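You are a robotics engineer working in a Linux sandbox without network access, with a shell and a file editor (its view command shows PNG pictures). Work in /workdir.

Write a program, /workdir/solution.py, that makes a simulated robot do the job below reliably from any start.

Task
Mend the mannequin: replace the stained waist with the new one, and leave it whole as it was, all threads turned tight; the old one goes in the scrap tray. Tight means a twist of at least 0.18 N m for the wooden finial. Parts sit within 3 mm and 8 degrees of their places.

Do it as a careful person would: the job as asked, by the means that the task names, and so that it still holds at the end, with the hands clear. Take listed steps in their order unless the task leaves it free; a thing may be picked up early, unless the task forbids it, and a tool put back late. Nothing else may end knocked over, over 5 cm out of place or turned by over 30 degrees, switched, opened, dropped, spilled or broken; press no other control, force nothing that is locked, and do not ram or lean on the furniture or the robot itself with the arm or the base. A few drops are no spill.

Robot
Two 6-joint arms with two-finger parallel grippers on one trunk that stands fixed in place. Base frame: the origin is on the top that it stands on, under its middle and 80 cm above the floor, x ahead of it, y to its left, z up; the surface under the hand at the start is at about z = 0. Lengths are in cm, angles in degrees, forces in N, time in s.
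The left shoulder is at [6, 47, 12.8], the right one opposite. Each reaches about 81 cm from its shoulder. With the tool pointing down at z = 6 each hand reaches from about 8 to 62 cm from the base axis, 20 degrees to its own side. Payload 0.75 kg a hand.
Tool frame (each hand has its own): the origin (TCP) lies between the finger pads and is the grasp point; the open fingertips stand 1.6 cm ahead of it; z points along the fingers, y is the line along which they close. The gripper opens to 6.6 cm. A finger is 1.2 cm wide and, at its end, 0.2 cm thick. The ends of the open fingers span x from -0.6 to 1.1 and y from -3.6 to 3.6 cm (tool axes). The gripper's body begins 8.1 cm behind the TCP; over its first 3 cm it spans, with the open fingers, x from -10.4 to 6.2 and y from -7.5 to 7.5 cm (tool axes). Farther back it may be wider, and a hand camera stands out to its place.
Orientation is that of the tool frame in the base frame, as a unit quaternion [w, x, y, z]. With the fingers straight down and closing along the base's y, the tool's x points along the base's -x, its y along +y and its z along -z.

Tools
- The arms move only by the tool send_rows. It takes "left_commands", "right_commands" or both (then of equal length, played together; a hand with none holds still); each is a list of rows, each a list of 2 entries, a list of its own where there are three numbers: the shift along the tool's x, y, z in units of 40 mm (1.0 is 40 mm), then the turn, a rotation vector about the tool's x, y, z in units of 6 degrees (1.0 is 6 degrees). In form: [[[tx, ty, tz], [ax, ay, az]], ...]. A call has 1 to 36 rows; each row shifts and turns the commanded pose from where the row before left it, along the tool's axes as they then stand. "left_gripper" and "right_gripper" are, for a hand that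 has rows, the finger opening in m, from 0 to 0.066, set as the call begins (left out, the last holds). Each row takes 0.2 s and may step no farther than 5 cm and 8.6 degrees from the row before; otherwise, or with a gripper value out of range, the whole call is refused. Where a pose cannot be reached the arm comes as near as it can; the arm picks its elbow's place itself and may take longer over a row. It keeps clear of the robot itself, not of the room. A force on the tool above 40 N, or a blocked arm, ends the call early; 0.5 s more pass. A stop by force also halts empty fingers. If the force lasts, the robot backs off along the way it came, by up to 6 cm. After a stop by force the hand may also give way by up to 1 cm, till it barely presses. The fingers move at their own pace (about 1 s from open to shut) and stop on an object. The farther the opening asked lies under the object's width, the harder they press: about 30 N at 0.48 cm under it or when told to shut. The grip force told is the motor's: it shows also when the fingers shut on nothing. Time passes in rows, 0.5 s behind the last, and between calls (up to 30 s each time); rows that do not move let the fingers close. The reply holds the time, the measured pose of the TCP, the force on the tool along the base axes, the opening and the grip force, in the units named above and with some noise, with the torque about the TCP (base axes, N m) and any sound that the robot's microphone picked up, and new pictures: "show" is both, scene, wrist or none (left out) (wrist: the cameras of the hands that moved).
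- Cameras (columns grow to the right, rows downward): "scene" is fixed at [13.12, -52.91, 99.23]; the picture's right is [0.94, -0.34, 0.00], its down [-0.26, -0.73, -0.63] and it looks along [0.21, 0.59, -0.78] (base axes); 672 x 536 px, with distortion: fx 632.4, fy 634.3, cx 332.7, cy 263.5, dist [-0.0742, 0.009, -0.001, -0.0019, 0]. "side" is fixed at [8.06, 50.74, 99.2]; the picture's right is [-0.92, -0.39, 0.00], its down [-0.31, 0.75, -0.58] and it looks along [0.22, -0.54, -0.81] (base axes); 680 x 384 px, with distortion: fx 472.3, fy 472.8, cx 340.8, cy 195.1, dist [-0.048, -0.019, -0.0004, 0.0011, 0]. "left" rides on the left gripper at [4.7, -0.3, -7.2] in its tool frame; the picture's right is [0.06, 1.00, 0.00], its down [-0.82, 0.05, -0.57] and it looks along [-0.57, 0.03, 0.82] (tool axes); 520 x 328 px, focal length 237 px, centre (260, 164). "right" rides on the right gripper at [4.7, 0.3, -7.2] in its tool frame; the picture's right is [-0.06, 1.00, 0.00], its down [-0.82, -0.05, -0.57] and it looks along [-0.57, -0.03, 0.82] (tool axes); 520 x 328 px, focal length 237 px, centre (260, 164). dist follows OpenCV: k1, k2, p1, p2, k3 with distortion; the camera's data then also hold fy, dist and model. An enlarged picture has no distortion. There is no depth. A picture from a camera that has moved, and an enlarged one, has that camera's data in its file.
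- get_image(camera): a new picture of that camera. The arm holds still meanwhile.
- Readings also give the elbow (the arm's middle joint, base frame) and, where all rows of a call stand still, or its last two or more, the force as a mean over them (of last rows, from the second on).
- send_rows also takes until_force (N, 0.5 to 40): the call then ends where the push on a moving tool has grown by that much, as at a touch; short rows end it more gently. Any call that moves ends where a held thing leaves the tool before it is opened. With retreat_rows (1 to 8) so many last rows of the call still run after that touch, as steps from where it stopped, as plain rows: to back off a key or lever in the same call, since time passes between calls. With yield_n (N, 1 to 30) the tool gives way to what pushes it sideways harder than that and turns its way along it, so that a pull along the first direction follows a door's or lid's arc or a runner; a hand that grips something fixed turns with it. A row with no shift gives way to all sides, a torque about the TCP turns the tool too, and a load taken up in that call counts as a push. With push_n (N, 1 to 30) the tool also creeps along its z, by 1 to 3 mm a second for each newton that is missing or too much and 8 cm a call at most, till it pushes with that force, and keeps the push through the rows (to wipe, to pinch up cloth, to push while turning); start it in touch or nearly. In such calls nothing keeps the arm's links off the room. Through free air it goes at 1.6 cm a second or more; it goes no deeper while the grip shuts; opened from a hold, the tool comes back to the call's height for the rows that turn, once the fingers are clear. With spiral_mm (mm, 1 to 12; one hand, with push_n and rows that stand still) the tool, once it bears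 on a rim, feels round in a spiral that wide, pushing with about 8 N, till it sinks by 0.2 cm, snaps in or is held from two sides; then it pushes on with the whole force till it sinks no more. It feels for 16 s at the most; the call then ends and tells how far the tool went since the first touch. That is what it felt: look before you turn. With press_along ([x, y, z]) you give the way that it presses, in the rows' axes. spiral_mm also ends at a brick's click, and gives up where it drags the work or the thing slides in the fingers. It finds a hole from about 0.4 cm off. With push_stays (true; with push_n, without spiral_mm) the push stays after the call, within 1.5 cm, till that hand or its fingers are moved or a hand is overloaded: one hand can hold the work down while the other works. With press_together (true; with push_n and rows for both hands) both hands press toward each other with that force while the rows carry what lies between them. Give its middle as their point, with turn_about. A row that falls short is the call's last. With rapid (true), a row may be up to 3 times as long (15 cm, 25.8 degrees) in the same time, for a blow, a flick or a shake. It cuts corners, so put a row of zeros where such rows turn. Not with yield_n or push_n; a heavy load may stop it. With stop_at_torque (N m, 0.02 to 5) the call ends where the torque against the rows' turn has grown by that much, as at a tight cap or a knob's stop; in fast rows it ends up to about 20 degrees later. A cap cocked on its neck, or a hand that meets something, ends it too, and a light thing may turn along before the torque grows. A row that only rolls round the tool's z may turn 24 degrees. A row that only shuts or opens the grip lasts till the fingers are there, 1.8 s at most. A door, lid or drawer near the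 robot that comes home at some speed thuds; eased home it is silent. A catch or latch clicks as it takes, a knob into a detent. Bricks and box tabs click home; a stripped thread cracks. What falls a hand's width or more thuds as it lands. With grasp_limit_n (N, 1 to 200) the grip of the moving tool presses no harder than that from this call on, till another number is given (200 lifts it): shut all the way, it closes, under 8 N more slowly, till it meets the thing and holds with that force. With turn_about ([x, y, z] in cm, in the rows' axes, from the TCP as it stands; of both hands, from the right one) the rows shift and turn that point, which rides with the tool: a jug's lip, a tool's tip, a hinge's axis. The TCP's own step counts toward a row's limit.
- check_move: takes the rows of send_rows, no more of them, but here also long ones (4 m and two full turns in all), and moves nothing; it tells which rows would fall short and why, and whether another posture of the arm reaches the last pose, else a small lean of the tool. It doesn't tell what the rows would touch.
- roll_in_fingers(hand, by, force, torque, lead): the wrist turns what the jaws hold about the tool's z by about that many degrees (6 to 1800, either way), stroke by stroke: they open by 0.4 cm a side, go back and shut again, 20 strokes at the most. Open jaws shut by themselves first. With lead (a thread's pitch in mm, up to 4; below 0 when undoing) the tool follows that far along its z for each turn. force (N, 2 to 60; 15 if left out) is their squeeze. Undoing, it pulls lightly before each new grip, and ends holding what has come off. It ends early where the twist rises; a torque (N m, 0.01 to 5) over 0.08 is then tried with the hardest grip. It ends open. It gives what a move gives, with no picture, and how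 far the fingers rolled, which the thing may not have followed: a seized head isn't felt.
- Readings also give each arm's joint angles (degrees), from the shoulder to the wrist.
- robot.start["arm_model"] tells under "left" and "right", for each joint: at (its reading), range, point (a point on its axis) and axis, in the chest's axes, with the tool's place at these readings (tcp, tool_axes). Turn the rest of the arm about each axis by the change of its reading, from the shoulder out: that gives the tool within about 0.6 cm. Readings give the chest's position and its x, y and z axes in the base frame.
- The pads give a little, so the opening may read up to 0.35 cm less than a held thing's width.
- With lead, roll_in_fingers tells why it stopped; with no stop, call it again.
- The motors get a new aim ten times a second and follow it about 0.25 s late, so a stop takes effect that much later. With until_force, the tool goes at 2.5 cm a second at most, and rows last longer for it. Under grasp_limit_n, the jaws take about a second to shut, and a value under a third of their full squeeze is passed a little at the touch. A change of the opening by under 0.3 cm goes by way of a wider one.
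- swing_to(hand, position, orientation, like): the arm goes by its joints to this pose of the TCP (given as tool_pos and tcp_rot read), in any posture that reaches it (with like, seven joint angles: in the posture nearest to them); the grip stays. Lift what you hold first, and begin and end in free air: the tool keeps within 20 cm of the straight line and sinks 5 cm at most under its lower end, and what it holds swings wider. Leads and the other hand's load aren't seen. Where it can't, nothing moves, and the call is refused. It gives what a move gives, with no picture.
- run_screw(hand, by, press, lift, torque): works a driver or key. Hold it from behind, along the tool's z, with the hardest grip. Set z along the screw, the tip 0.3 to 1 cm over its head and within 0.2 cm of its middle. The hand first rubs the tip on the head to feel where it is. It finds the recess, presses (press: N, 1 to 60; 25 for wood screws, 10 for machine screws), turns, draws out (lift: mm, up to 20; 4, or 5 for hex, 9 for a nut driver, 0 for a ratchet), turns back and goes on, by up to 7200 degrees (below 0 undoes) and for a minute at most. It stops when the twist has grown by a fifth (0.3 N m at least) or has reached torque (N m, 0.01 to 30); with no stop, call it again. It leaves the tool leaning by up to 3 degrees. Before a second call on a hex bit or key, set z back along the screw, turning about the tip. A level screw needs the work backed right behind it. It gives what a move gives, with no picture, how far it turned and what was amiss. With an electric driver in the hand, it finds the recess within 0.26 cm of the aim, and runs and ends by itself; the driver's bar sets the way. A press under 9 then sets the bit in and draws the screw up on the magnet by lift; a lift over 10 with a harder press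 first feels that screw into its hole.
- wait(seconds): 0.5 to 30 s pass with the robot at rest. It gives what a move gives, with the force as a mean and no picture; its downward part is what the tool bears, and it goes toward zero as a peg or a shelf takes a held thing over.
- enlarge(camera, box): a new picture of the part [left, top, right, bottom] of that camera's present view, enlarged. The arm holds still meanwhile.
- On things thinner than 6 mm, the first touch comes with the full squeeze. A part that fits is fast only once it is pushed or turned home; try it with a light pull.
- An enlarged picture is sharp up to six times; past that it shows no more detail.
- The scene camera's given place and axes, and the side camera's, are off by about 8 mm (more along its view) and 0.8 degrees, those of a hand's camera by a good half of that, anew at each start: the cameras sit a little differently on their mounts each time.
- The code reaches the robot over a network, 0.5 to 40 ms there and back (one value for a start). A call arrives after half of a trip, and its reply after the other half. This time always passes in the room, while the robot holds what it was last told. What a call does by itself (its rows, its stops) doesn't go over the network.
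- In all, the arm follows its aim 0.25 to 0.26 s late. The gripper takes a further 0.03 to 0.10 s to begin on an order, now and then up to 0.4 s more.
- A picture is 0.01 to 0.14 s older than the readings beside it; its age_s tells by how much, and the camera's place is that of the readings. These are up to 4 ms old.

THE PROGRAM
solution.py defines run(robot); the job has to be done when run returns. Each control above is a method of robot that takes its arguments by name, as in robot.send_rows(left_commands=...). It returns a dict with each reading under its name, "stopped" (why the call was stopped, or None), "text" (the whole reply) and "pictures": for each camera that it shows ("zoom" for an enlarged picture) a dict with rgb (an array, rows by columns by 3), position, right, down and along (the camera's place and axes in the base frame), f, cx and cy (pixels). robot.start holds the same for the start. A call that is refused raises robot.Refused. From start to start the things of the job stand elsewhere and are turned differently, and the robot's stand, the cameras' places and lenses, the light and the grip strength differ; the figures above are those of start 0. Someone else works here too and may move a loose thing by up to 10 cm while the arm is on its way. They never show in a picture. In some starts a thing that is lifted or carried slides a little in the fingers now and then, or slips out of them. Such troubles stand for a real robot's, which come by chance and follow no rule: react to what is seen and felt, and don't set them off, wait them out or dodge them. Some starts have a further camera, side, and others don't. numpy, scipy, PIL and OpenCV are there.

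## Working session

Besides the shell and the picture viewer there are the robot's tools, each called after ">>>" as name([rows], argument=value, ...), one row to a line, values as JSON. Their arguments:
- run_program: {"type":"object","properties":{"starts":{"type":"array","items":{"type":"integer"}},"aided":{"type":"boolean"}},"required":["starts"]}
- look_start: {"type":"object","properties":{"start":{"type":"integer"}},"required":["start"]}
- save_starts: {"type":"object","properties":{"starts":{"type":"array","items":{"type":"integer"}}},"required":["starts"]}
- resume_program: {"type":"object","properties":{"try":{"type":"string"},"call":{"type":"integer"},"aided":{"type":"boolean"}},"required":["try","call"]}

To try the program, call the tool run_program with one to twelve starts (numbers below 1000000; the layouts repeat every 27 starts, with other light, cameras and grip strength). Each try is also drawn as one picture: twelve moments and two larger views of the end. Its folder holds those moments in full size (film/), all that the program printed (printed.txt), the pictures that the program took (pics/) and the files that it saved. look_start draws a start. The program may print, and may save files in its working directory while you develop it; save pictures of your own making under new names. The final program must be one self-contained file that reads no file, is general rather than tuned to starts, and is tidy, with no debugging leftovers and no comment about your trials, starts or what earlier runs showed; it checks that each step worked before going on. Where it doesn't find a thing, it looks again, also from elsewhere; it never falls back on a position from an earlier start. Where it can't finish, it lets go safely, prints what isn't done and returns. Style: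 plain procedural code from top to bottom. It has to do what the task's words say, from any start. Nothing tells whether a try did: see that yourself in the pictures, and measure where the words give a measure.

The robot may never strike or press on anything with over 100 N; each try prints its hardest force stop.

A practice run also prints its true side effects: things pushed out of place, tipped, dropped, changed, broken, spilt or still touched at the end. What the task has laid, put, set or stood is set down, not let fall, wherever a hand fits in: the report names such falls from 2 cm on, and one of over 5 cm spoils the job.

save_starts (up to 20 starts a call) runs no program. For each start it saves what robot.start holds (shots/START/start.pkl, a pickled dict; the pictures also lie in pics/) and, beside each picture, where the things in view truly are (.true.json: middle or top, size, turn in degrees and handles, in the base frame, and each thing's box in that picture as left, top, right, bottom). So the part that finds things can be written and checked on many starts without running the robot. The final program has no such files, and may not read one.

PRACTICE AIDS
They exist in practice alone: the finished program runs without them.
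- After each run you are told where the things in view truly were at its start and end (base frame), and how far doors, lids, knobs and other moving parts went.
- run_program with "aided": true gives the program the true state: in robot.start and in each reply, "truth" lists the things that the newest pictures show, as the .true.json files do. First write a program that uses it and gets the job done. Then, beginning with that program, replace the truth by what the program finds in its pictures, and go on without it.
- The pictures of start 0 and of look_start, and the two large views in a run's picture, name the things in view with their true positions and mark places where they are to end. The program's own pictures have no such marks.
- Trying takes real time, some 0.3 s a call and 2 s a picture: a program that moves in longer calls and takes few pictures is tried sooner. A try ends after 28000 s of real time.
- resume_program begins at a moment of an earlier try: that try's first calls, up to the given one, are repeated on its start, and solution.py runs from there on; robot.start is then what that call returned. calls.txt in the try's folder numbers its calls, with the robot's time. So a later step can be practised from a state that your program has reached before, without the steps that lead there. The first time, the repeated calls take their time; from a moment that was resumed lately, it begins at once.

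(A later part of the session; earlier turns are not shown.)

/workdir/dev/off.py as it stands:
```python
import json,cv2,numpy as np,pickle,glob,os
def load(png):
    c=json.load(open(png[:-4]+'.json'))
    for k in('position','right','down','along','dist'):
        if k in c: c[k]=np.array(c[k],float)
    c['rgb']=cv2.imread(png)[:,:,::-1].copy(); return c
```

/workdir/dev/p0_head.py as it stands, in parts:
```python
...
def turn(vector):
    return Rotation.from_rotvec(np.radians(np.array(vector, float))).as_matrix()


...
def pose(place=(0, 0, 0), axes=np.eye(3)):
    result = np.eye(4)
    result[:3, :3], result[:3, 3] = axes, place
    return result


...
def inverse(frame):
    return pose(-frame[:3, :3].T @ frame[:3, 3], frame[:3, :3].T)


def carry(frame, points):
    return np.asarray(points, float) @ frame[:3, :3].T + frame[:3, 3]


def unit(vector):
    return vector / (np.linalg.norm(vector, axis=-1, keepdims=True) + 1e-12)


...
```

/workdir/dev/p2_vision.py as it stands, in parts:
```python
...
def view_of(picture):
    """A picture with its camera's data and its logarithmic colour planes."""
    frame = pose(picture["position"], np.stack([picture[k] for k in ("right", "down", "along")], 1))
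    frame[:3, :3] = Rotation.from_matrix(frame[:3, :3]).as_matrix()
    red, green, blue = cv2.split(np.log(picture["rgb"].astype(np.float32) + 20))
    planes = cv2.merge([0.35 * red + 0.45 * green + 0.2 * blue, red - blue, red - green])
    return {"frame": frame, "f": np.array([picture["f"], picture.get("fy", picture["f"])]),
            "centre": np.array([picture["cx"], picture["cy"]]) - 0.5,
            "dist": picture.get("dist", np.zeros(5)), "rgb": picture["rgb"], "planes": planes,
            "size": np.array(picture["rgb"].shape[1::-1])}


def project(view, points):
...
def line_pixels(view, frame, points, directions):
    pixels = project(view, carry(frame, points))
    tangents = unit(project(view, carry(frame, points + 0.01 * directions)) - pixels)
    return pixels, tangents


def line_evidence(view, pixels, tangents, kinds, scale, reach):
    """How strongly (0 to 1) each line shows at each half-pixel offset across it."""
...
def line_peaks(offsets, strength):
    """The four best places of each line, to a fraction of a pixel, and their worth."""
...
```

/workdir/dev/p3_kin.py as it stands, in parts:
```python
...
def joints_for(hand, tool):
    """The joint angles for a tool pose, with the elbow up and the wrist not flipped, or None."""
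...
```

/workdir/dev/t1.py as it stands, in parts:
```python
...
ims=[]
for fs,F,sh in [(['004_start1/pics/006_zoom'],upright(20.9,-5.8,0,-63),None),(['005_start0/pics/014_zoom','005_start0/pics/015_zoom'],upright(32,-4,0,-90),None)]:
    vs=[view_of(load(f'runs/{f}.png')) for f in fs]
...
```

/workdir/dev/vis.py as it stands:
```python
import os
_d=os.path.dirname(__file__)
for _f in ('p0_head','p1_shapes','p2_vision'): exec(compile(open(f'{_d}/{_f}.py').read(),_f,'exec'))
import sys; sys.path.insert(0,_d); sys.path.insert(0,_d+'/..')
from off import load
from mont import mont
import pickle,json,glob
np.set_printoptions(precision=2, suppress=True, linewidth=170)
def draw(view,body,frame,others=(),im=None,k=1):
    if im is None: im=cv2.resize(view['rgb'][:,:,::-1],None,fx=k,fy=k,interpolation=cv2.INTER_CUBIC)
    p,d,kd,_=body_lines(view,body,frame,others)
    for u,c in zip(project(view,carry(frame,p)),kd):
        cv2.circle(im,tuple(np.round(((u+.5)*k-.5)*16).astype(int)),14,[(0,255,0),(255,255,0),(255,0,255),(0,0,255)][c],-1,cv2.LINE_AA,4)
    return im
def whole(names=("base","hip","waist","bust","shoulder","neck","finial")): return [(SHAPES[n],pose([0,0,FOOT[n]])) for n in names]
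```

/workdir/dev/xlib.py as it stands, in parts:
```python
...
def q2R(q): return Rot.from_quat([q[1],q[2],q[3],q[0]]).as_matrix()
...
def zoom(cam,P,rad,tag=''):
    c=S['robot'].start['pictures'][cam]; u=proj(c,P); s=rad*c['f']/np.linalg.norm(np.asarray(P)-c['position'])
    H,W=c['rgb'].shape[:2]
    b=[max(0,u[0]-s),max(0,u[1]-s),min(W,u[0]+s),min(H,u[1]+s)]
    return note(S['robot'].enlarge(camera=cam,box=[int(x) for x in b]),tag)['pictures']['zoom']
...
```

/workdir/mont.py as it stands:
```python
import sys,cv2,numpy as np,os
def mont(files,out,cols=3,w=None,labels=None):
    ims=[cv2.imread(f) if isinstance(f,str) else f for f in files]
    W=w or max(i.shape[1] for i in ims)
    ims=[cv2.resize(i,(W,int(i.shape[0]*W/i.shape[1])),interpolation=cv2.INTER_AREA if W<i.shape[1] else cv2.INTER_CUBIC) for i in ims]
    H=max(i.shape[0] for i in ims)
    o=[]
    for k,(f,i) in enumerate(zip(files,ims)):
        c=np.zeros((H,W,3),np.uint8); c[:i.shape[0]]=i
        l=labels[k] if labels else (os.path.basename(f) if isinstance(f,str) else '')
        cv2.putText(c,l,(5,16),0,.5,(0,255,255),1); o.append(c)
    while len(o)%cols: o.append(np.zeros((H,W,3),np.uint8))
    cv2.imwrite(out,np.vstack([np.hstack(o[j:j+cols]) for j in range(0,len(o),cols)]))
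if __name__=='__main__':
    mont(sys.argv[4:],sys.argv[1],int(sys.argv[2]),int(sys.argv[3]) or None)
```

```bash
cd /workdir; R=$(ls -d runs/* | tail -1); cat > dev/a3.py <<'EOF'
import sys,pickle
exec(open('dev/p0_head.py').read());exec(open('dev/p3_kin.py').read());exec(open('dev/xlib.py').read())
np.set_printoptions(precision=2, suppress=True, linewidth=200,floatmode='fixed',sign=' ')
L=pickle.load(open(sys.argv[1]+'/log.pkl','rb'))
h=sys.argv[2]
for tag,r,pc,cmd in L[1:]:
    if 't' not in r: continue
    C=pose(*cmd[h]); M=pose(r[h+'_tool_pos'],q2R(r[h+'_tcp_rot']))
    qc=joints_for(h,C); qm=joints_for(h,M)
    print('%-6s'%tag,C[:3,3].round(1),'dp',M[:3,3]-C[:3,3],'dq',(qm-qc).round(1).tolist(),'F',r[h+'_contact_force'])
print(qm,r[h+'_joint angles'])
EOF
python3 dev/a3.py $R right
```

```text
go     [ 33.00 -22.00  22.00] dp [ 0.27 -0.15  0.14] dq [-0.2, 0.1, -0.6, -0.9, 0.0, 0.5] F [0.7, -0.5, 3.0]
grip   [ 33.00 -22.00  22.00] dp [ 0.26 -0.11  0.10] dq [-0.1, 0.1, -0.6, -0.8, -0.0, 0.4] F [0.0, 0.1, 2.6]
grip   [ 33.00 -22.00  22.00] dp [ 0.20 -0.08  0.07] dq [-0.0, 0.1, -0.6, -0.8, -0.0, 0.6] F [-0.4, -1.2, 2.3]
grip   [ 33.00 -22.00  22.00] dp [ 0.20 -0.07 -0.03] dq [0.0, 0.2, -0.5, -0.9, -0.1, 0.6] F [-1.1, -0.2, 1.5]
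grip   [ 33.00 -22.00  22.00] dp [ 0.18 -0.01 -0.01] dq [0.0, 0.2, -0.3, -0.4, -0.2, -0.1] F [1.8, -0.7, 3.1]
small  [ 33.20 -22.00  22.00] dp [-0.02 -0.02 -0.02] dq [0.2, -0.2, 0.0, -0.4, -0.3, 0.1] F [0.1, 0.3, 1.3]
small  [ 33.40 -22.00  22.00] dp [-0.17 -0.01 -0.18] dq [0.3, -0.2, 0.3, -0.4, -0.3, -0.0] F [-3.2, -1.2, -0.6]
small  [ 33.60 -22.00  22.00] dp [-0.29 -0.05 -0.30] dq [0.3, -0.4, 0.7, -0.4, -0.4, 0.0] F [-5.9, -1.1, -2.1]
small  [ 33.80 -22.00  22.00] dp [-0.26 -0.01 -0.27] dq [0.4, -0.3, 0.4, -0.8, -0.4, 0.4] F [-6.9, -1.9, -1.9]
small  [ 33.60 -22.00  22.00] dp [-0.05  0.00 -0.26] dq [0.3, 0.1, -0.0, -0.8, -0.2, 0.4] F [-0.7, -0.2, -1.5]
small  [ 33.40 -22.00  22.00] dp [ 0.15  0.00 -0.25] dq [0.1, 0.5, -0.4, -0.8, -0.1, 0.4] F [4.6, 1.9, -0.7]
small  [ 33.20 -22.00  22.00] dp [ 0.34  0.00 -0.26] dq [0.0, 0.8, -0.6, -0.7, -0.1, 0.3] F [7.0, 1.7, 0.3]
small  [ 33.00 -22.00  22.00] dp [ 0.35 -0.02 -0.34] dq [-0.1, 1.0, -0.6, -0.6, 0.1, 0.2] F [7.8, 2.2, 1.4]
small  [ 32.80 -22.00  22.00] dp [ 0.31 -0.01 -0.32] dq [-0.0, 0.9, -0.6, -0.8, 0.1, 0.1] F [7.3, 2.0, 0.3]
small  [ 32.60 -22.00  22.00] dp [ 0.23 -0.03 -0.33] dq [0.0, 0.7, -0.5, -0.7, 0.0, 0.1] F [8.0, 1.0, 0.5]
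small  [ 32.40 -22.00  22.00] dp [ 0.28 -0.08 -0.30] dq [-0.1, 0.8, -0.5, -0.8, 0.2, 0.1] F [8.0, 2.2, 0.7]
small  [ 32.20 -22.00  22.00] dp [ 0.23 -0.02 -0.37] dq [0.1, 0.7, -0.4, -0.7, -0.1, 0.2] F [7.5, 2.2, 1.5]
small  [ 32.40 -22.00  22.00] dp [ 0.02 -0.03 -0.36] dq [0.1, 0.3, 0.0, -0.6, -0.2, 0.0] F [2.2, 0.1, -0.8]
small  [ 32.60 -22.00  22.00] dp [-0.13 -0.07 -0.35] dq [0.2, -0.0, 0.3, -0.6, -0.3, 0.2] F [-3.6, 0.3, -2.1]
small  [ 32.80 -22.00  22.00] dp [-0.25 -0.09 -0.36] dq [0.2, -0.2, 0.6, -0.6, -0.3, 0.3] F [-6.2, -1.3, -2.8]
small  [ 33.00 -22.00  22.00] dp [-0.20 -0.05 -0.26] dq [0.3, -0.2, 0.3, -0.7, -0.3, 0.5] F [-7.5, -1.6, -2.8]
small  [ 33.00 -21.80  22.00] dp [-0.14 -0.23 -0.26] dq [-0.1, -0.2, 0.3, -0.7, 0.1, 0.3] F [-5.6, -2.6, -2.9]
small  [ 33.00 -21.60  22.00] dp [-0.24 -0.21 -0.29] dq [-0.1, -0.3, 0.4, -0.7, 0.1, 0.3] F [-5.4, -3.4, -2.6]
small  [ 33.00 -21.40  22.00] dp [-0.20 -0.25 -0.35] dq [-0.1, -0.2, 0.4, -0.8, 0.1, 0.2] F [-5.6, -3.8, -1.9]
small  [ 33.00 -21.20  22.00] dp [-0.18 -0.31 -0.39] dq [-0.2, -0.2, 0.5, -0.8, 0.2, 0.0] F [-6.1, -3.6, -2.1]
small  [ 33.00 -21.40  22.00] dp [-0.18 -0.07 -0.36] dq [0.2, -0.0, 0.3, -0.8, -0.2, 0.3] F [-2.6, -1.1, -2.4]
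small  [ 33.00 -21.60  22.00] dp [-0.10 -0.10 -0.37] dq [0.1, 0.1, 0.2, -0.8, -0.1, 0.6] F [-1.4, 1.5, -1.9]
small  [ 33.00 -21.80  22.00] dp [-0.08  0.03 -0.34] dq [0.4, 0.2, 0.0, -0.8, -0.3, 0.8] F [-0.8, 0.5, -1.5]
small  [ 33.00 -22.00  22.00] dp [ 0.02  0.06 -0.34] dq [0.4, 0.3, -0.1, -0.8, -0.4, 0.6] F [3.4, 3.2, -1.1]
small  [ 33.00 -22.20  22.00] dp [ 0.09  0.11 -0.32] dq [0.4, 0.4, -0.1, -0.6, -0.5, 0.5] F [4.3, 2.5, 0.7]
small  [ 33.00 -22.40  22.00] dp [ 0.12  0.05 -0.35] dq [0.2, 0.5, -0.2, -0.6, -0.3, 0.5] F [3.4, 2.9, -0.8]
small  [ 33.00 -22.60  22.00] dp [ 0.19  0.06 -0.33] dq [0.3, 0.6, -0.4, -0.7, -0.3, 0.5] F [4.2, 2.7, 0.0]
small  [ 33.00 -22.80  22.00] dp [ 0.22  0.02 -0.33] dq [0.1, 0.8, -0.5, -0.7, 0.0, 0.5] F [5.1, 2.7, -1.1]
small  [ 33.00 -22.60  22.00] dp [ 0.19 -0.16 -0.33] dq [-0.3, 0.6, -0.3, -0.7, 0.3, 0.3] F [5.0, 0.2, -0.4]
small  [ 33.00 -22.40  22.00] dp [ 0.06 -0.09 -0.35] dq [0.0, 0.4, -0.1, -0.8, 0.1, 0.4] F [4.6, 1.0, -1.1]
small  [ 33.00 -22.20  22.00] dp [ 0.04 -0.14 -0.34] dq [-0.1, 0.3, -0.1, -0.8, 0.1, 0.4] F [1.7, 0.0, -0.3]
small  [ 33.00 -22.00  22.00] dp [ 0.02 -0.22 -0.35] dq [-0.2, 0.3, -0.0, -0.9, 0.2, 0.2] F [-1.2, -0.9, -1.2]
small  [ 33.00 -22.00  22.20] dp [-0.02 -0.14 -0.57] dq [0.0, 0.4, 0.3, -0.7, -0.1, 0.3] F [0.2, -1.2, -2.5]
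small  [ 33.00 -22.00  22.40] dp [-0.01 -0.15 -0.76] dq [0.0, 0.5, 0.5, -0.7, -0.3, 0.1] F [-2.7, 0.0, -4.8]
small  [ 33.00 -22.00  22.60] dp [ 0.00 -0.19 -0.89] dq [-0.0, 0.6, 0.6, -0.6, -0.4, 0.1] F [-0.4, -0.6, -4.3]
small  [ 33.00 -22.00  22.80] dp [ 0.00 -0.17 -0.96] dq [-0.0, 0.7, 0.6, -0.6, -0.3, 0.0] F [0.4, 0.6, -5.1]
small  [ 33.00 -22.00  22.60] dp [ 0.01 -0.16 -0.74] dq [-0.0, 0.6, 0.3, -0.8, -0.1, 0.5] F [1.2, 0.2, -2.5]
small  [ 33.00 -22.00  22.40] dp [ 0.05 -0.10 -0.44] dq [-0.0, 0.5, 0.0, -0.6, -0.0, -0.0] F [1.6, 0.1, 0.7]
small  [ 33.00 -22.00  22.20] dp [ 0.07 -0.07 -0.20] dq [-0.0, 0.3, -0.3, -0.7, 0.2, 0.2] F [2.4, 1.2, 1.8]
small  [ 33.00 -22.00  22.00] dp [ 0.16 -0.07 -0.01] dq [-0.1, 0.2, -0.4, -0.5, 0.1, -0.0] F [2.9, -0.6, 2.7]
small  [ 33.00 -22.00  21.80] dp [ 0.14 -0.07  0.02] dq [-0.0, 0.0, -0.3, -0.5, -0.2, 0.3] F [2.6, -0.3, 3.7]
small  [ 33.00 -22.00  21.60] dp [ 0.08 -0.07  0.07] dq [0.1, -0.1, -0.3, -0.7, -0.2, 0.4] F [2.5, 0.1, 3.3]
small  [ 33.00 -22.00  21.40] dp [ 0.07 -0.09  0.19] dq [-0.1, -0.2, -0.4, -0.7, 0.2, 0.2] F [1.1, -0.7, 3.7]
small  [ 33.00 -22.00  21.20] dp [ 0.07 -0.08  0.20] dq [0.0, -0.3, -0.3, -0.6, -0.1, 0.2] F [0.8, -0.1, 3.7]
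small  [ 33.00 -22.00  21.40] dp [ 0.06 -0.08 -0.01] dq [-0.0, -0.1, -0.1, -0.4, -0.1, -0.2] F [0.0, 0.2, 0.8]
small  [ 33.00 -22.00  21.60] dp [ 0.02 -0.08 -0.23] dq [-0.0, 0.1, 0.2, -0.3, -0.2, -0.2] F [1.4, 1.0, -1.3]
small  [ 33.00 -22.00  21.80] dp [ 0.00 -0.11 -0.47] dq [-0.0, 0.2, 0.5, -0.2, -0.4, -0.1] F [-0.4, 0.8, -3.1]
small  [ 33.00 -22.00  22.00] dp [-0.06 -0.14 -0.70] dq [0.0, 0.3, 0.7, -0.4, -0.4, -0.1] F [0.5, -0.1, -4.1]
big1.5 [ 33.00 -22.00  16.00] dp [-0.01 -0.01  0.41] dq [0.1, -0.6, -0.4, -0.8, 0.1, 0.7] F [2.2, 0.1, 4.0]
still  [ 33.00 -22.00  16.00] dp [-0.03 -0.01  0.37] dq [0.1, -0.6, -0.3, -0.7, -0.0, 0.6] F [1.5, 0.2, 4.0]
big1.5 [ 33.00 -22.00  22.00] dp [-0.06 -0.01 -0.99] dq [0.2, 0.7, 0.9, -0.1, -0.8, -0.1] F [0.5, 0.3, -4.5]
still  [ 33.00 -22.00  22.00] dp [-0.06 -0.01 -0.91] dq [0.2, 0.7, 0.7, -0.2, -0.6, -0.1] F [0.7, -0.1, -5.6]
big0.6 [ 33.00 -22.00  16.00] dp [ 0.00  0.02  0.32] dq [0.1, -0.4, -0.5, -0.8, 0.2, 0.4] F [1.3, 0.9, 3.4]
still  [ 33.00 -22.00  16.00] dp [-0.01  0.01  0.28] dq [0.1, -0.4, -0.4, -0.7, 0.1, 0.5] F [1.3, 0.0, 4.0]
big0.6 [ 33.00 -22.00  22.00] dp [-0.12 -0.13 -0.88] dq [-0.0, 0.6, 0.7, -0.3, -0.2, -0.1] F [0.5, 0.8, -5.3]
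still  [ 33.00 -22.00  22.00] dp [-0.11 -0.13 -0.84] dq [0.0, 0.5, 0.7, -0.3, -0.3, -0.1] F [1.2, 2.5, -4.4]
big3   [ 33.00 -22.00  16.00] dp [ 0.03 -0.07  0.30] dq [-0.0, -0.4, -0.4, -0.9, 0.2, 0.4] F [0.7, 0.6, 4.2]
still  [ 33.00 -22.00  16.00] dp [ 0.00 -0.07  0.19] dq [-0.0, -0.3, -0.2, -0.6, 0.1, 0.2] F [1.1, -0.2, 3.8]
big3   [ 33.00 -22.00  22.00] dp [ 0.05 -0.12 -1.07] dq [-0.1, 1.1, 0.7, -0.1, -0.3, -0.6] F [0.1, 1.7, -4.9]
still  [ 33.00 -22.00  22.00] dp [ 0.08 -0.14 -0.95] dq [-0.2, 1.0, 0.5, -0.2, -0.2, -0.6] F [-0.7, 0.7, -4.5]
big1.5 [ 37.00 -22.00  22.00] dp [-0.24 -0.11 -0.44] dq [0.1, -0.2, 0.9, -0.1, -0.4, -0.0] F [-6.5, -0.7, -2.3]
still  [ 37.00 -22.00  22.00] dp [-0.20 -0.11 -0.42] dq [0.0, -0.1, 0.7, -0.2, -0.3, -0.0] F [-6.4, -1.7, -2.2]
big1.5 [ 33.00 -22.00  22.00] dp [ 0.47 -0.10 -0.31] dq [-0.3, 1.0, -0.7, -0.5, 0.1, -0.2] F [7.6, 0.9, 1.2]
still  [ 33.00 -22.00  22.00] dp [ 0.43 -0.12 -0.35] dq [-0.3, 1.0, -0.6, -0.5, 0.2, -0.1] F [7.5, 1.6, 1.0]
big1.5 [ 33.00 -26.00  22.00] dp [ 0.39  0.02 -0.23] dq [0.0, 0.9, -0.5, -0.2, -0.3, 0.1] F [8.7, 2.2, 0.4]
still  [ 33.00 -26.00  22.00] dp [ 0.33  0.04 -0.26] dq [0.1, 0.9, -0.5, -0.2, -0.1, 0.1] F [6.8, 2.2, 1.1]
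big1.5 [ 33.00 -22.00  22.00] dp [-0.23 -0.31 -0.34] dq [-0.2, -0.3, 0.6, -0.7, 0.2, -0.1] F [-6.0, -3.2, -0.5]
still  [ 33.00 -22.00  22.00] dp [-0.19 -0.30 -0.32] dq [-0.2, -0.3, 0.5, -0.8, 0.1, 0.1] F [-5.5, -3.4, -2.3]
wait   [ 33.00 -22.00  22.00] dp [-0.14 -0.29 -0.25] dq [-0.3, -0.2, 0.4, -0.6, 0.2, -0.1] F [-2.9, -2.0, -0.6]
[ 18.47 -13.93 123.32  59.37  60.17 -93.52] [18.5, -13.9, 0.0, 123.3, 59.3, 60.1, -93.5]
```

```bash
cd /workdir; R=runs/008_start0; python3 - <<'EOF'
import sys; sys.path.insert(0,'dev')
from vis import *
fs=sorted(glob.glob('runs/008_start0/pics/*zoom.png'))
ims=[(255*(cv2.imread(f)/255.)**.55).astype(np.uint8) for f in fs]
mont(ims[:6],'v/a.png',2)
L=pickle.load(open('runs/008_start0/log.pkl','rb'))
print([(r['left_grip_width'],r['right_grip_width']) for t,r,_,_ in L if t=='grip'])
print(load(fs[0])['f'],load(fs[0])['cx'],load(fs[0])['cy'])
EOF
python3 dev/a3.py $R left | grep -v small | cut -c1-130
```

```text
[(6.6, 6.6), (4.99, 4.99), (2.99, 2.99), (0.99, 0.99)]
473.5 260.0 188.0
go     [ 36.00  27.00  22.00] dp [-0.16  0.39  0.06] dq [0.2, -0.4, 0.3, 0.4, 0.5, -0.1] F [-6.1, 3.5, -2.7]
grip   [ 36.00  27.00  22.00] dp [-0.12  0.35  0.08] dq [0.2, -0.3, 0.3, 0.4, 0.4, -0.1] F [-4.7, 2.1, -0.9]
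grip   [ 36.00  27.00  22.00] dp [-0.11  0.27  0.08] dq [-0.1, -0.2, 0.1, 0.6, 0.5, -0.3] F [-5.3, 3.7, -2.9]
grip   [ 36.00  27.00  22.00] dp [-0.10  0.23  0.10] dq [-0.1, -0.1, -0.0, 0.5, 0.6, -0.3] F [-3.3, 1.8, -0.9]
grip   [ 36.00  27.00  22.00] dp [-0.10  0.18  0.08] dq [-0.1, -0.1, 0.0, 0.4, 0.4, -0.3] F [-2.0, -0.1, 0.6]
big1.5 [ 36.00  27.00  16.00] dp [ 0.03  0.05  0.18] dq [-0.2, -0.0, -0.3, 0.5, 0.4, -0.4] F [0.7, -0.1, 3.3]
still  [ 36.00  27.00  16.00] dp [ 0.02  0.05  0.13] dq [-0.1, 0.1, -0.3, 0.4, 0.5, -0.3] F [-0.4, -0.3, 2.5]
big1.5 [ 36.00  27.00  22.00] dp [ 0.12 -0.01 -0.99] dq [-0.2, 1.3, 0.3, 0.4, -0.0, -0.4] F [1.0, -0.2, -3.8]
still  [ 36.00  27.00  22.00] dp [ 0.12 -0.03 -0.88] dq [-0.2, 1.3, 0.2, 0.4, 0.0, -0.4] F [1.3, -0.7, -3.9]
big0.6 [ 36.00  27.00  16.00] dp [ 0.06  0.05  0.34] dq [-0.1, -0.0, -0.6, 0.5, 0.7, -0.4] F [0.9, -0.2, 3.0]
still  [ 36.00  27.00  16.00] dp [ 0.05  0.06  0.30] dq [-0.1, -0.1, -0.5, 0.5, 0.7, -0.4] F [0.5, -0.6, 3.7]
big0.6 [ 36.00  27.00  22.00] dp [ 0.18  0.01 -0.77] dq [-0.1, 1.3, -0.1, 0.4, 0.3, -0.4] F [1.3, -0.6, -4.8]
still  [ 36.00  27.00  22.00] dp [ 0.17  0.02 -0.73] dq [-0.1, 1.3, -0.1, 0.4, 0.3, -0.4] F [0.6, -1.3, -3.9]
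big3   [ 36.00  27.00  16.00] dp [ 0.15  0.05  0.38] dq [-0.1, 0.1, -0.8, 0.5, 0.8, -0.4] F [-0.1, -0.3, 2.5]
still  [ 36.00  27.00  16.00] dp [ 0.17  0.07  0.29] dq [-0.0, 0.1, -0.7, 0.5, 0.7, -0.4] F [-0.4, -0.7, 4.0]
big3   [ 36.00  27.00  22.00] dp [ 0.10  0.05 -0.91] dq [-0.1, 1.1, 0.4, 0.4, -0.0, -0.3] F [1.3, -0.4, -3.6]
still  [ 36.00  27.00  22.00] dp [ 0.14  0.05 -0.72] dq [-0.1, 1.2, -0.1, 0.4, 0.3, -0.3] F [1.1, 0.7, -4.9]
big1.5 [ 40.00  27.00  22.00] dp [-0.08  0.01  0.01] dq [-0.2, 0.1, -0.2, 0.4, 0.5, -0.5] F [-6.9, 3.8, -3.8]
still  [ 40.00  27.00  22.00] dp [-0.03  0.00  0.05] dq [-0.3, 0.2, -0.4, 0.5, 0.6, -0.5] F [-6.8, 4.4, -3.7]
big1.5 [ 36.00  27.00  22.00] dp [ 0.12  0.03 -0.51] dq [-0.1, 1.0, -0.2, 0.4, 0.5, -0.2] F [8.1, -5.5, 2.2]
still  [ 36.00  27.00  22.00] dp [ 0.09  0.05 -0.53] dq [-0.1, 1.0, -0.2, 0.4, 0.5, -0.2] F [7.0, -4.5, 2.4]
big1.5 [ 36.00  23.00  22.00] dp [-0.09  0.21 -0.03] dq [-0.1, -0.1, 0.2, 0.4, 0.4, -0.2] F [-6.5, 4.7, -3.7]
still  [ 36.00  23.00  22.00] dp [-0.07  0.19 -0.01] dq [-0.1, -0.0, 0.0, 0.4, 0.4, -0.2] F [-5.9, 4.4, -3.4]
big1.5 [ 36.00  27.00  22.00] dp [ 0.13 -0.04 -0.50] dq [-0.2, 1.2, -0.5, 0.4, 0.6, -0.5] F [6.8, -4.9, 2.6]
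still  [ 36.00  27.00  22.00] dp [ 0.11 -0.02 -0.53] dq [-0.2, 1.1, -0.3, 0.4, 0.6, -0.5] F [6.7, -4.7, 3.3]
wait   [ 36.00  27.00  22.00] dp [ 0.09  0.00 -0.53] dq [-0.2, 1.0, -0.2, 0.4, 0.4, -0.4] F [5.4, -3.4, 1.6]
[-33.84   1.21  91.09   0.42  88.94  40.87] [33.9, 1.2, 0.0, 91.2, -0.5, 88.9, -40.9]
```

View /workdir/v/a.png

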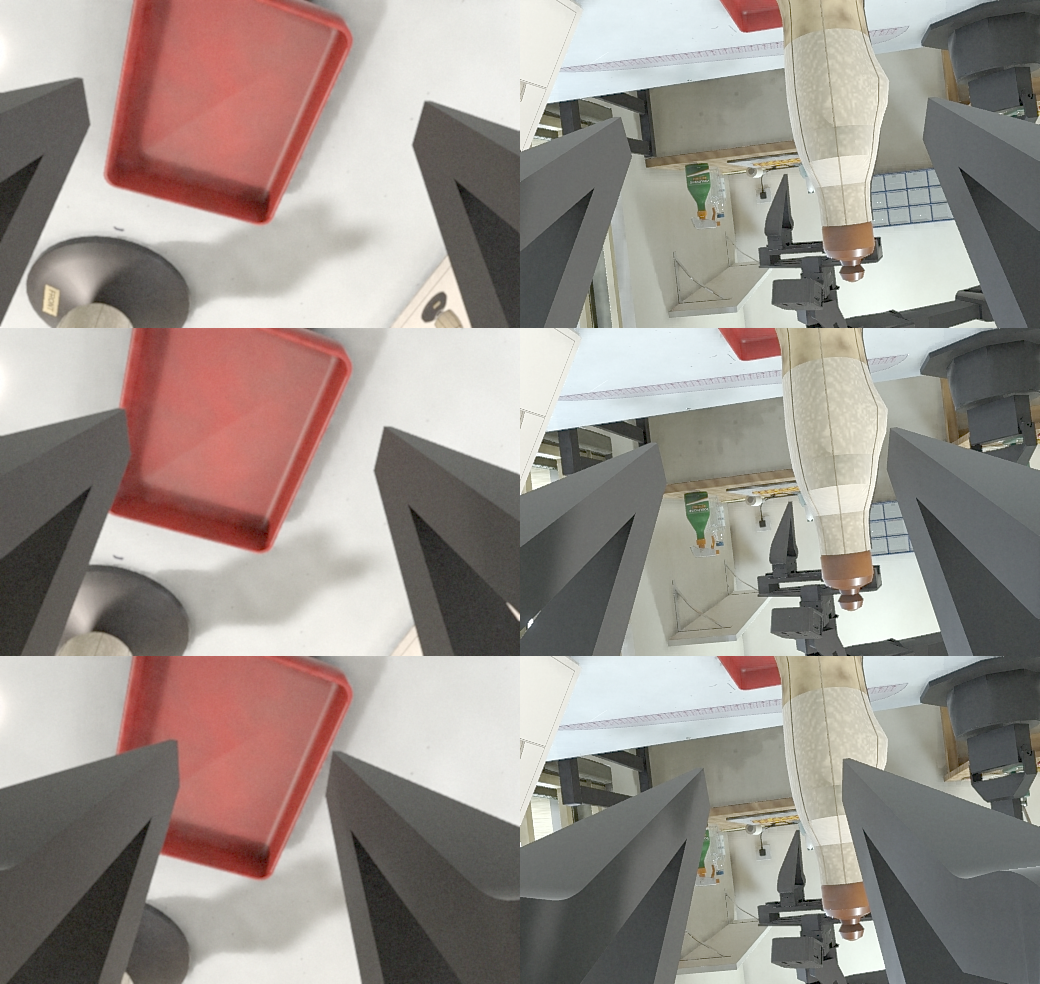

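```bash
cd /workdir; cat > dev/fing.py <<'EOF'
from vis import *
from scipy.optimize import least_squares
def q2R(q): return Rotation.from_quat([q[1],q[2],q[3],q[0]]).as_matrix()
data=[]
def add(pic,r,h,w,g):
    v=view_of(pic); T=pose(r[h+'_tool_pos'],q2R(r[h+'_tcp_rot'])); v['frame']=inverse(T)@v['frame']; data.append((v,w,g))
G={}
for i in range(29):
    s=pickle.load(open(f'shots/{i}/start.pkl','rb'))
    for h in('left','right'): add(s['pictures'][h],s,h,6.6,G.setdefault((i,h),len(G)))
L=pickle.load(open('runs/008_start0/log.pkl','rb'))
fs=sorted(glob.glob('runs/008_start0/pics/*zoom.png')); rs=[r for t,r,_,_ in L if t=='grip']
for k,f in enumerate(fs):
    h=('left','right')[k%2]; add(load(f),rs[k//2],h,rs[k//2][h+'_grip_width'],G[(0,h)])
for h in('left','right'):
    M=np.array([d[0]['frame'] for d in data[:58] if d[2] in [G[(i,h)] for i in range(29)]]); print(h,M.mean(0)[:3].round(4).tolist(),M[:,:3,3].std(0))
def segs(x,w):
    A,B=x[0:3],x[3:6]; A1=np.array([x[6],x[7],-0.6]); B1=np.array([x[8],x[9],-1.8]); out=[]
    for s in(1,-1):
        f=lambda P:np.array([P[0],s*(P[1]+w/2),P[2]])
        for a,b,n in((A,A1,14),(A,B,10),(B,B1,14)):
            t=np.linspace(.12,.88,n)[:,None]; out.append((f(a)+t*(f(b)-f(a)),np.tile(unit(f(b)-f(a)),(n,1))))
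    return np.concatenate([o[0] for o in out]),np.concatenate([o[1] for o in out])
x=np.array([.6,.1,1.6,-.6,0,1.6,1.5,.9,-2,.1]); off=np.zeros((len(G),6)); x0=x.copy()
F=lambda o:pose(o[:3],turn(o[3:]))
for reach in (16,12,8,5,3,2,2):
    obs=[]
    for v,w,g in data:
        P,D=segs(x,w); px,tg=line_pixels(v,F(off[g]),P,D); k=v['f'][0]/237
        o,n,s=line_evidence(v,px,tg,np.zeros(len(P),int),30,int(reach*k)+1); pl,val=line_peaks(o,s/4)
        b=np.argmax(val*np.exp(-.5*(pl/reach/k)**2),1); pl=pl[np.arange(len(P)),b]; val=val[np.arange(len(P)),b]
        obs.append((px+n*pl[:,None],n,(val>.25)*1.))
    def res(z):
        xx=z[:10]; oo=z[10:].reshape(-1,6)
        return np.concatenate([np.sum((project(v,carry(F(oo[g]),segs(xx,w)[0]))-t)*n,1)*wt/.5 for (v,w,g),(t,n,wt) in zip(data,obs)]+[(oo/[.25,.25,.25,.3,.3,.3]).ravel(),(xx-x0)/1])
    from scipy.sparse import lil_matrix
    N=76; sp=lil_matrix((N*len(data)+6*len(G)+10,10+6*len(G)),dtype=int); sp[:,:10]=1
    for i,(v,w,g) in enumerate(data): sp[i*N:(i+1)*N,10+6*g:16+6*g]=1
    for j in range(6*len(G)): sp[N*len(data)+j,10+j]=1
    r=least_squares(res,np.concatenate([x,off.ravel()]),jac_sparsity=sp,loss='cauchy',f_scale=max(1.5,reach/2),max_nfev=15,x_scale='jac')
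    x=r.x[:10]; off=r.x[10:].reshape(-1,6); print(reach,x,np.median(abs(r.fun))*.5)
print('mean',off[0::2].mean(0),off[1::2].mean(0),'std',off.std(0)); print(off[:6])
ims=[]
for v,w,g in [data[0],data[1],data[58],data[62]]:
    im=(255*(v['rgb'][:,:,::-1]/255.)**.55).astype(np.uint8)
    for u in project(v,carry(F(off[g]),segs(x,w)[0])): cv2.circle(im,tuple(np.round(u*16).astype(int)),12,(0,255,0),-1,cv2.LINE_AA,4)
    ims.append(im)
mont(ims,'v/a.png',2)
EOF
python3 dev/fing.py
```

```text
left [[0.06, -0.8169, -0.5737, 4.7644], [0.9982, 0.049, 0.0347, -0.285], [-0.0003, -0.5747, 0.8184, -7.2202]] [0.07 0.07 0.02]
right [[-0.0597, -0.8169, -0.5737, 4.7415], [0.9982, -0.0489, -0.0341, 0.2941], [-0.0002, -0.5747, 0.8184, -7.0573]] [0.04 0.05 0.02]
16 [ 0.68 -0.01  1.78 -0.29  0.04  1.65  1.41  0.32 -1.56  0.31] 0.6567240842598903
12 [ 0.68 -0.01  1.78 -0.29  0.04  1.65  1.41  0.32 -1.56  0.31] 1.5495985167608328
8 [ 0.68 -0.01  1.78 -0.29  0.04  1.65  1.41  0.32 -1.56  0.31] 1.3698508646115966
5 [ 0.68 -0.01  1.78 -0.29  0.04  1.65  1.41  0.32 -1.56  0.31] 0.9934519164699446
3 [ 0.68 -0.01  1.78 -0.29  0.04  1.65  1.41  0.32 -1.56  0.31] 0.3284730319796911
2 [ 0.68 -0.01  1.78 -0.29  0.04  1.65  1.41  0.32 -1.56  0.31] 0.0
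2 [ 0.68 -0.01  1.78 -0.29  0.04  1.65  1.41  0.32 -1.56  0.31] 0.0
mean [-0.26  0.01 -0.58 -0.25  0.14 -0.37] [ 0.06 -0.03 -0.05  0.16  1.55  0.15] std [1.05 0.19 2.21 1.71 1.7  1.45]
[[ 0.16 -0.04  0.02  0.05  3.58  0.65]
 [-0.06 -0.07  0.06  1.55  1.26  0.4 ]
 [-0.05  0.2   0.21 -3.56  1.74 -0.64]
 [ 0.31  0.05 -0.12 -0.44  3.58  0.55]
 [ 0.12 -0.32 -0.12  1.78 -0.08  0.04]
 [-0.05 -0.19  0.12  0.73  0.99  1.17]]
```

View /workdir/v/a.png

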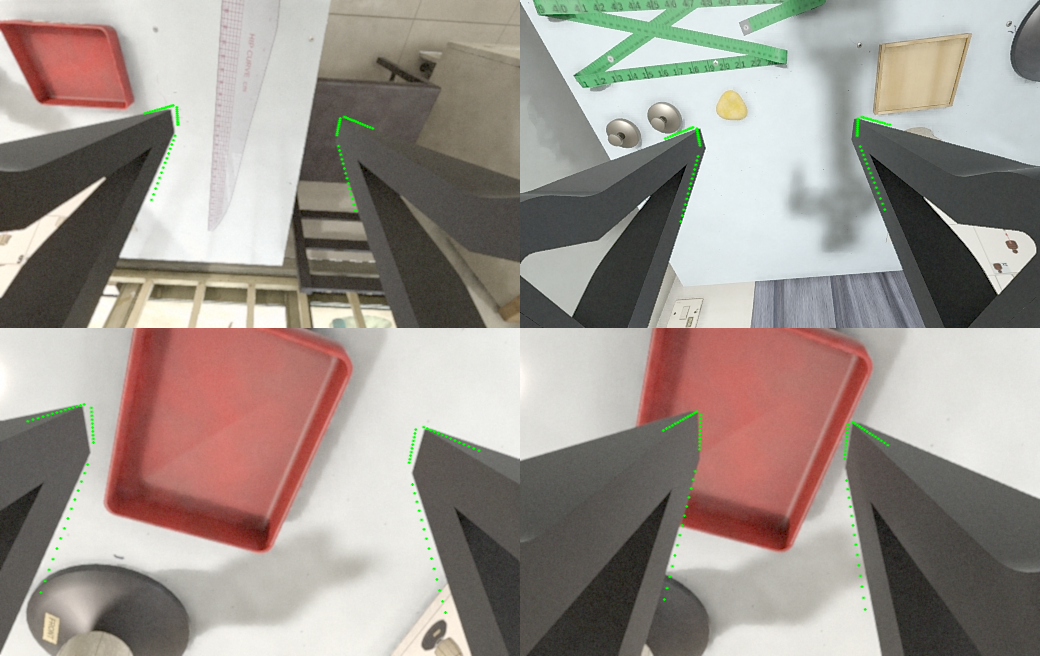

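```bash
cd /workdir; python3 - <<'EOF'
s=open('dev/fing.py').read()
a=s.index("    def res(z):"); b=s.index("print('mean'")
s=s[:a]+'''    for it in range(4):
        n_=10+6*len(G); H=np.diag(np.r_[np.ones(10)*4,np.tile(1/np.array([.25,.25,.25,.3,.3,.3])**2,len(G))]); gr=-H@np.r_[x-x0,off.ravel()]; allr=[]
        for (v,w,g),(t,n,wt) in zip(data,obs):
            f=lambda z:np.sum((project(v,carry(F(z[10:]),segs(z[:10],w)[0]))-t)*n,1)
            z=np.r_[x,off[g]]; r=f(z); J=np.stack([(f(z+1e-3*e)-r)/1e-3 for e in np.eye(16)],1)
            c=max(.6,reach/3); W=wt/(1+(r/c)**2)/c**2; ix=np.r_[0:10,10+6*g:16+6*g]
            H[np.ix_(ix,ix)]+=J.T@(W[:,None]*J); gr[ix]-=J.T@(W*r); allr+=list(abs(r[wt>0]))
        d=np.linalg.solve(H,gr); x=x+d[:10]; off=off+d[10:].reshape(-1,6)
    print(reach,x,np.median(allr))
'''+s[b:]
s=s.replace("(16,12,8,5,3,2,2)","(16,16,12,8,5,3,2,2)")
open('dev/fing.py','w').write(s)
EOF
python3 dev/fing.py
```

```text
left [[0.06, -0.8169, -0.5737, 4.7644], [0.9982, 0.049, 0.0347, -0.285], [-0.0003, -0.5747, 0.8184, -7.2202]] [0.07 0.07 0.02]
right [[-0.0597, -0.8169, -0.5737, 4.7415], [0.9982, -0.0489, -0.0341, 0.2941], [-0.0002, -0.5747, 0.8184, -7.0573]] [0.04 0.05 0.02]
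16 [ 0.77 -0.01  1.75 -0.3   0.02  1.4   1.31  1.36 -1.76  0.45] 0.9191536259932673
16 [ 0.79  0.01  1.83 -0.12 -0.04  1.56  1.27  1.19 -1.66  0.45] 0.6098850987944502
12 [ 0.81  0.02  1.8  -0.14 -0.03  1.61  1.22  1.36 -1.58  0.41] 0.3860399159976543
8 [ 0.81  0.02  1.8  -0.16 -0.02  1.67  1.22  1.36 -1.52  0.39] 0.251602095128051
5 [ 0.82  0.03  1.8  -0.17 -0.01  1.7   1.22  1.37 -1.49  0.37] 0.1691186917838288
3 [ 0.82  0.03  1.8  -0.17 -0.    1.72  1.23  1.33 -1.48  0.36] 0.12264649774954738
2 [ 0.81  0.03  1.8  -0.17 -0.    1.72  1.23  1.31 -1.48  0.37] 0.1022171325036452
2 [ 0.81  0.03  1.8  -0.17 -0.    1.72  1.23  1.32 -1.48  0.36] 0.10248144596188552
mean [ 0.02  0.06 -0.09  0.01  0.02  0.03] [-0.02 -0.05  0.09 -0.06 -0.02 -0.1 ] std [0.31 0.29 0.44 0.21 0.12 0.27]
[[ 0.26 -0.03 -0.41 -0.12  0.09  0.57]
 [-0.31 -0.11  0.45 -0.2  -0.22 -0.72]
 [ 0.21  0.47 -0.11 -0.15 -0.11  0.02]
 [ 0.36 -0.04 -0.39 -0.12  0.03  0.3 ]
 [ 0.19 -0.21 -0.65 -0.21 -0.11 -0.02]
 [-0.21 -0.23  0.48 -0.33 -0.03  0.15]]
```

View /workdir/v/a.png

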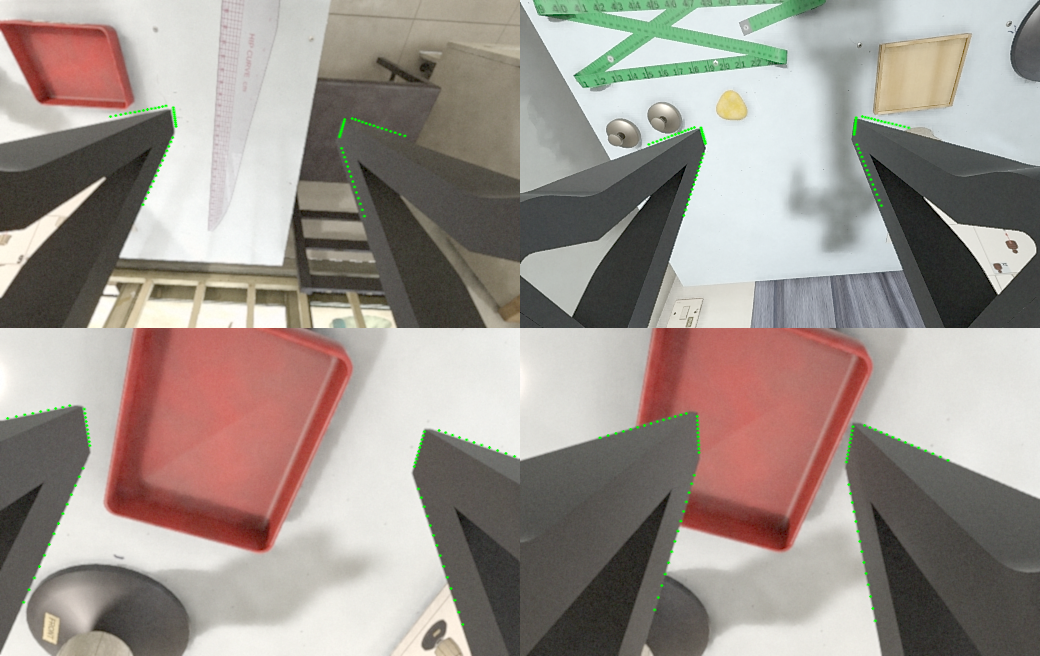

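```bash
cd /workdir; python3 - <<'EOF'
import sys; sys.path.insert(0,'dev')
from vis import *
def q2R(q): return Rotation.from_quat([q[1],q[2],q[3],q[0]]).as_matrix()
for run in ('008_start0','005_start0','007_start1'):
  L=pickle.load(open(f'runs/{run}/log.pkl','rb')); cur={}
  for t,r,pc,_ in L:
    cur.update(r)
    for c,p in pc.items():
        for h in('left','right'):
            T=pose(cur[h+'_tool_pos'],q2R(cur[h+'_tcp_rot'])); q=carry(inverse(T),p['position'])
            if np.linalg.norm(q)<10 and h=='right': print(run,c,h,q,(T[:3,:3].T@p['along']).round(3).tolist())
s=open('dev/fing.py').read()
s=s.replace("v['frame']=inverse(T)@v['frame'];","sg=1 if h=='left' else -1; v['frame']=pose([4.7,-.3*sg,-7.2],Rotation.from_matrix(np.array([[.06*sg,-.8169,-.5737],[.9982,.049*sg,.0344*sg],[0,-.5747,.8184]])).as_matrix());")
open('dev/fing.py','w').write(s)
EOF
python3 dev/fing.py | tail -9
```

```text
008_start0 right right [ 4.73  0.24 -7.03] [-0.574, -0.033, 0.818]
008_start0 zoom right [ 4.89  0.33 -7.14] [-0.575, -0.034, 0.818]
008_start0 zoom right [ 4.89  0.31 -7.12] [-0.576, -0.034, 0.817]
008_start0 zoom right [ 4.9   0.3  -7.11] [-0.576, -0.033, 0.817]
008_start0 zoom right [ 4.86  0.27 -7.14] [-0.575, -0.033, 0.818]
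005_start0 right right [ 4.73  0.24 -7.03] [-0.574, -0.033, 0.818]
005_start0 right right [ 4.87  0.3  -7.13] [-0.574, -0.034, 0.818]
005_start0 zoom right [ 4.9   0.29 -7.12] [-0.574, -0.034, 0.818]
005_start0 zoom right [ 4.91  0.29 -7.1 ] [-0.574, -0.035, 0.818]
005_start0 right right [ 4.88  0.24 -7.13] [-0.575, -0.033, 0.818]
005_start0 zoom right [ 4.88  0.24 -7.12] [-0.575, -0.033, 0.818]
005_start0 zoom right [ 4.88  0.24 -7.12] [-0.575, -0.034, 0.817]
005_start0 right right [ 4.87  0.26 -7.17] [-0.575, -0.032, 0.818]
005_start0 zoom right [ 4.87  0.26 -7.16] [-0.575, -0.032, 0.818]
005_start0 zoom right [ 4.89  0.27 -7.17] [-0.574, -0.033, 0.818]
007_start1 right right [ 4.79  0.35 -7.02] [-0.575, -0.035, 0.817]
007_start1 right right [ 4.73  0.36 -7.03] [-0.576, -0.036, 0.816]
007_start1 right right [ 4.72  0.39 -7.06] [-0.574, -0.036, 0.818]
007_start1 right right [ 4.73  0.21 -7.03] [-0.573, -0.034, 0.819]
007_start1 right right [ 4.75  0.24 -7.  ] [-0.573, -0.035, 0.819]
2 [ 0.76  0.03  1.74 -0.22 -0.01  1.64  1.18  1.22 -1.49  0.35] 0.09525388738840669
2 [ 0.76  0.03  1.74 -0.22 -0.01  1.64  1.18  1.22 -1.49  0.35] 0.09525469917869739
mean [ 0.    0.05 -0.02  0.04  0.02 -0.03] [ 0.01 -0.05  0.03 -0.05 -0.02 -0.09] std [0.32 0.29 0.42 0.21 0.12 0.28]
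[[ 0.26 -0.17 -0.32 -0.26  0.05  0.49]
 [-0.44 -0.12  0.46  0.04 -0.14 -0.43]
 [ 0.16  0.55 -0.   -0.08 -0.08  0.01]
 [ 0.33 -0.08 -0.49 -0.08  0.09  0.21]
 [ 0.14 -0.17 -0.57 -0.22 -0.11  0.04]
 [-0.19 -0.27  0.41 -0.33 -0.02  0.17]]
```

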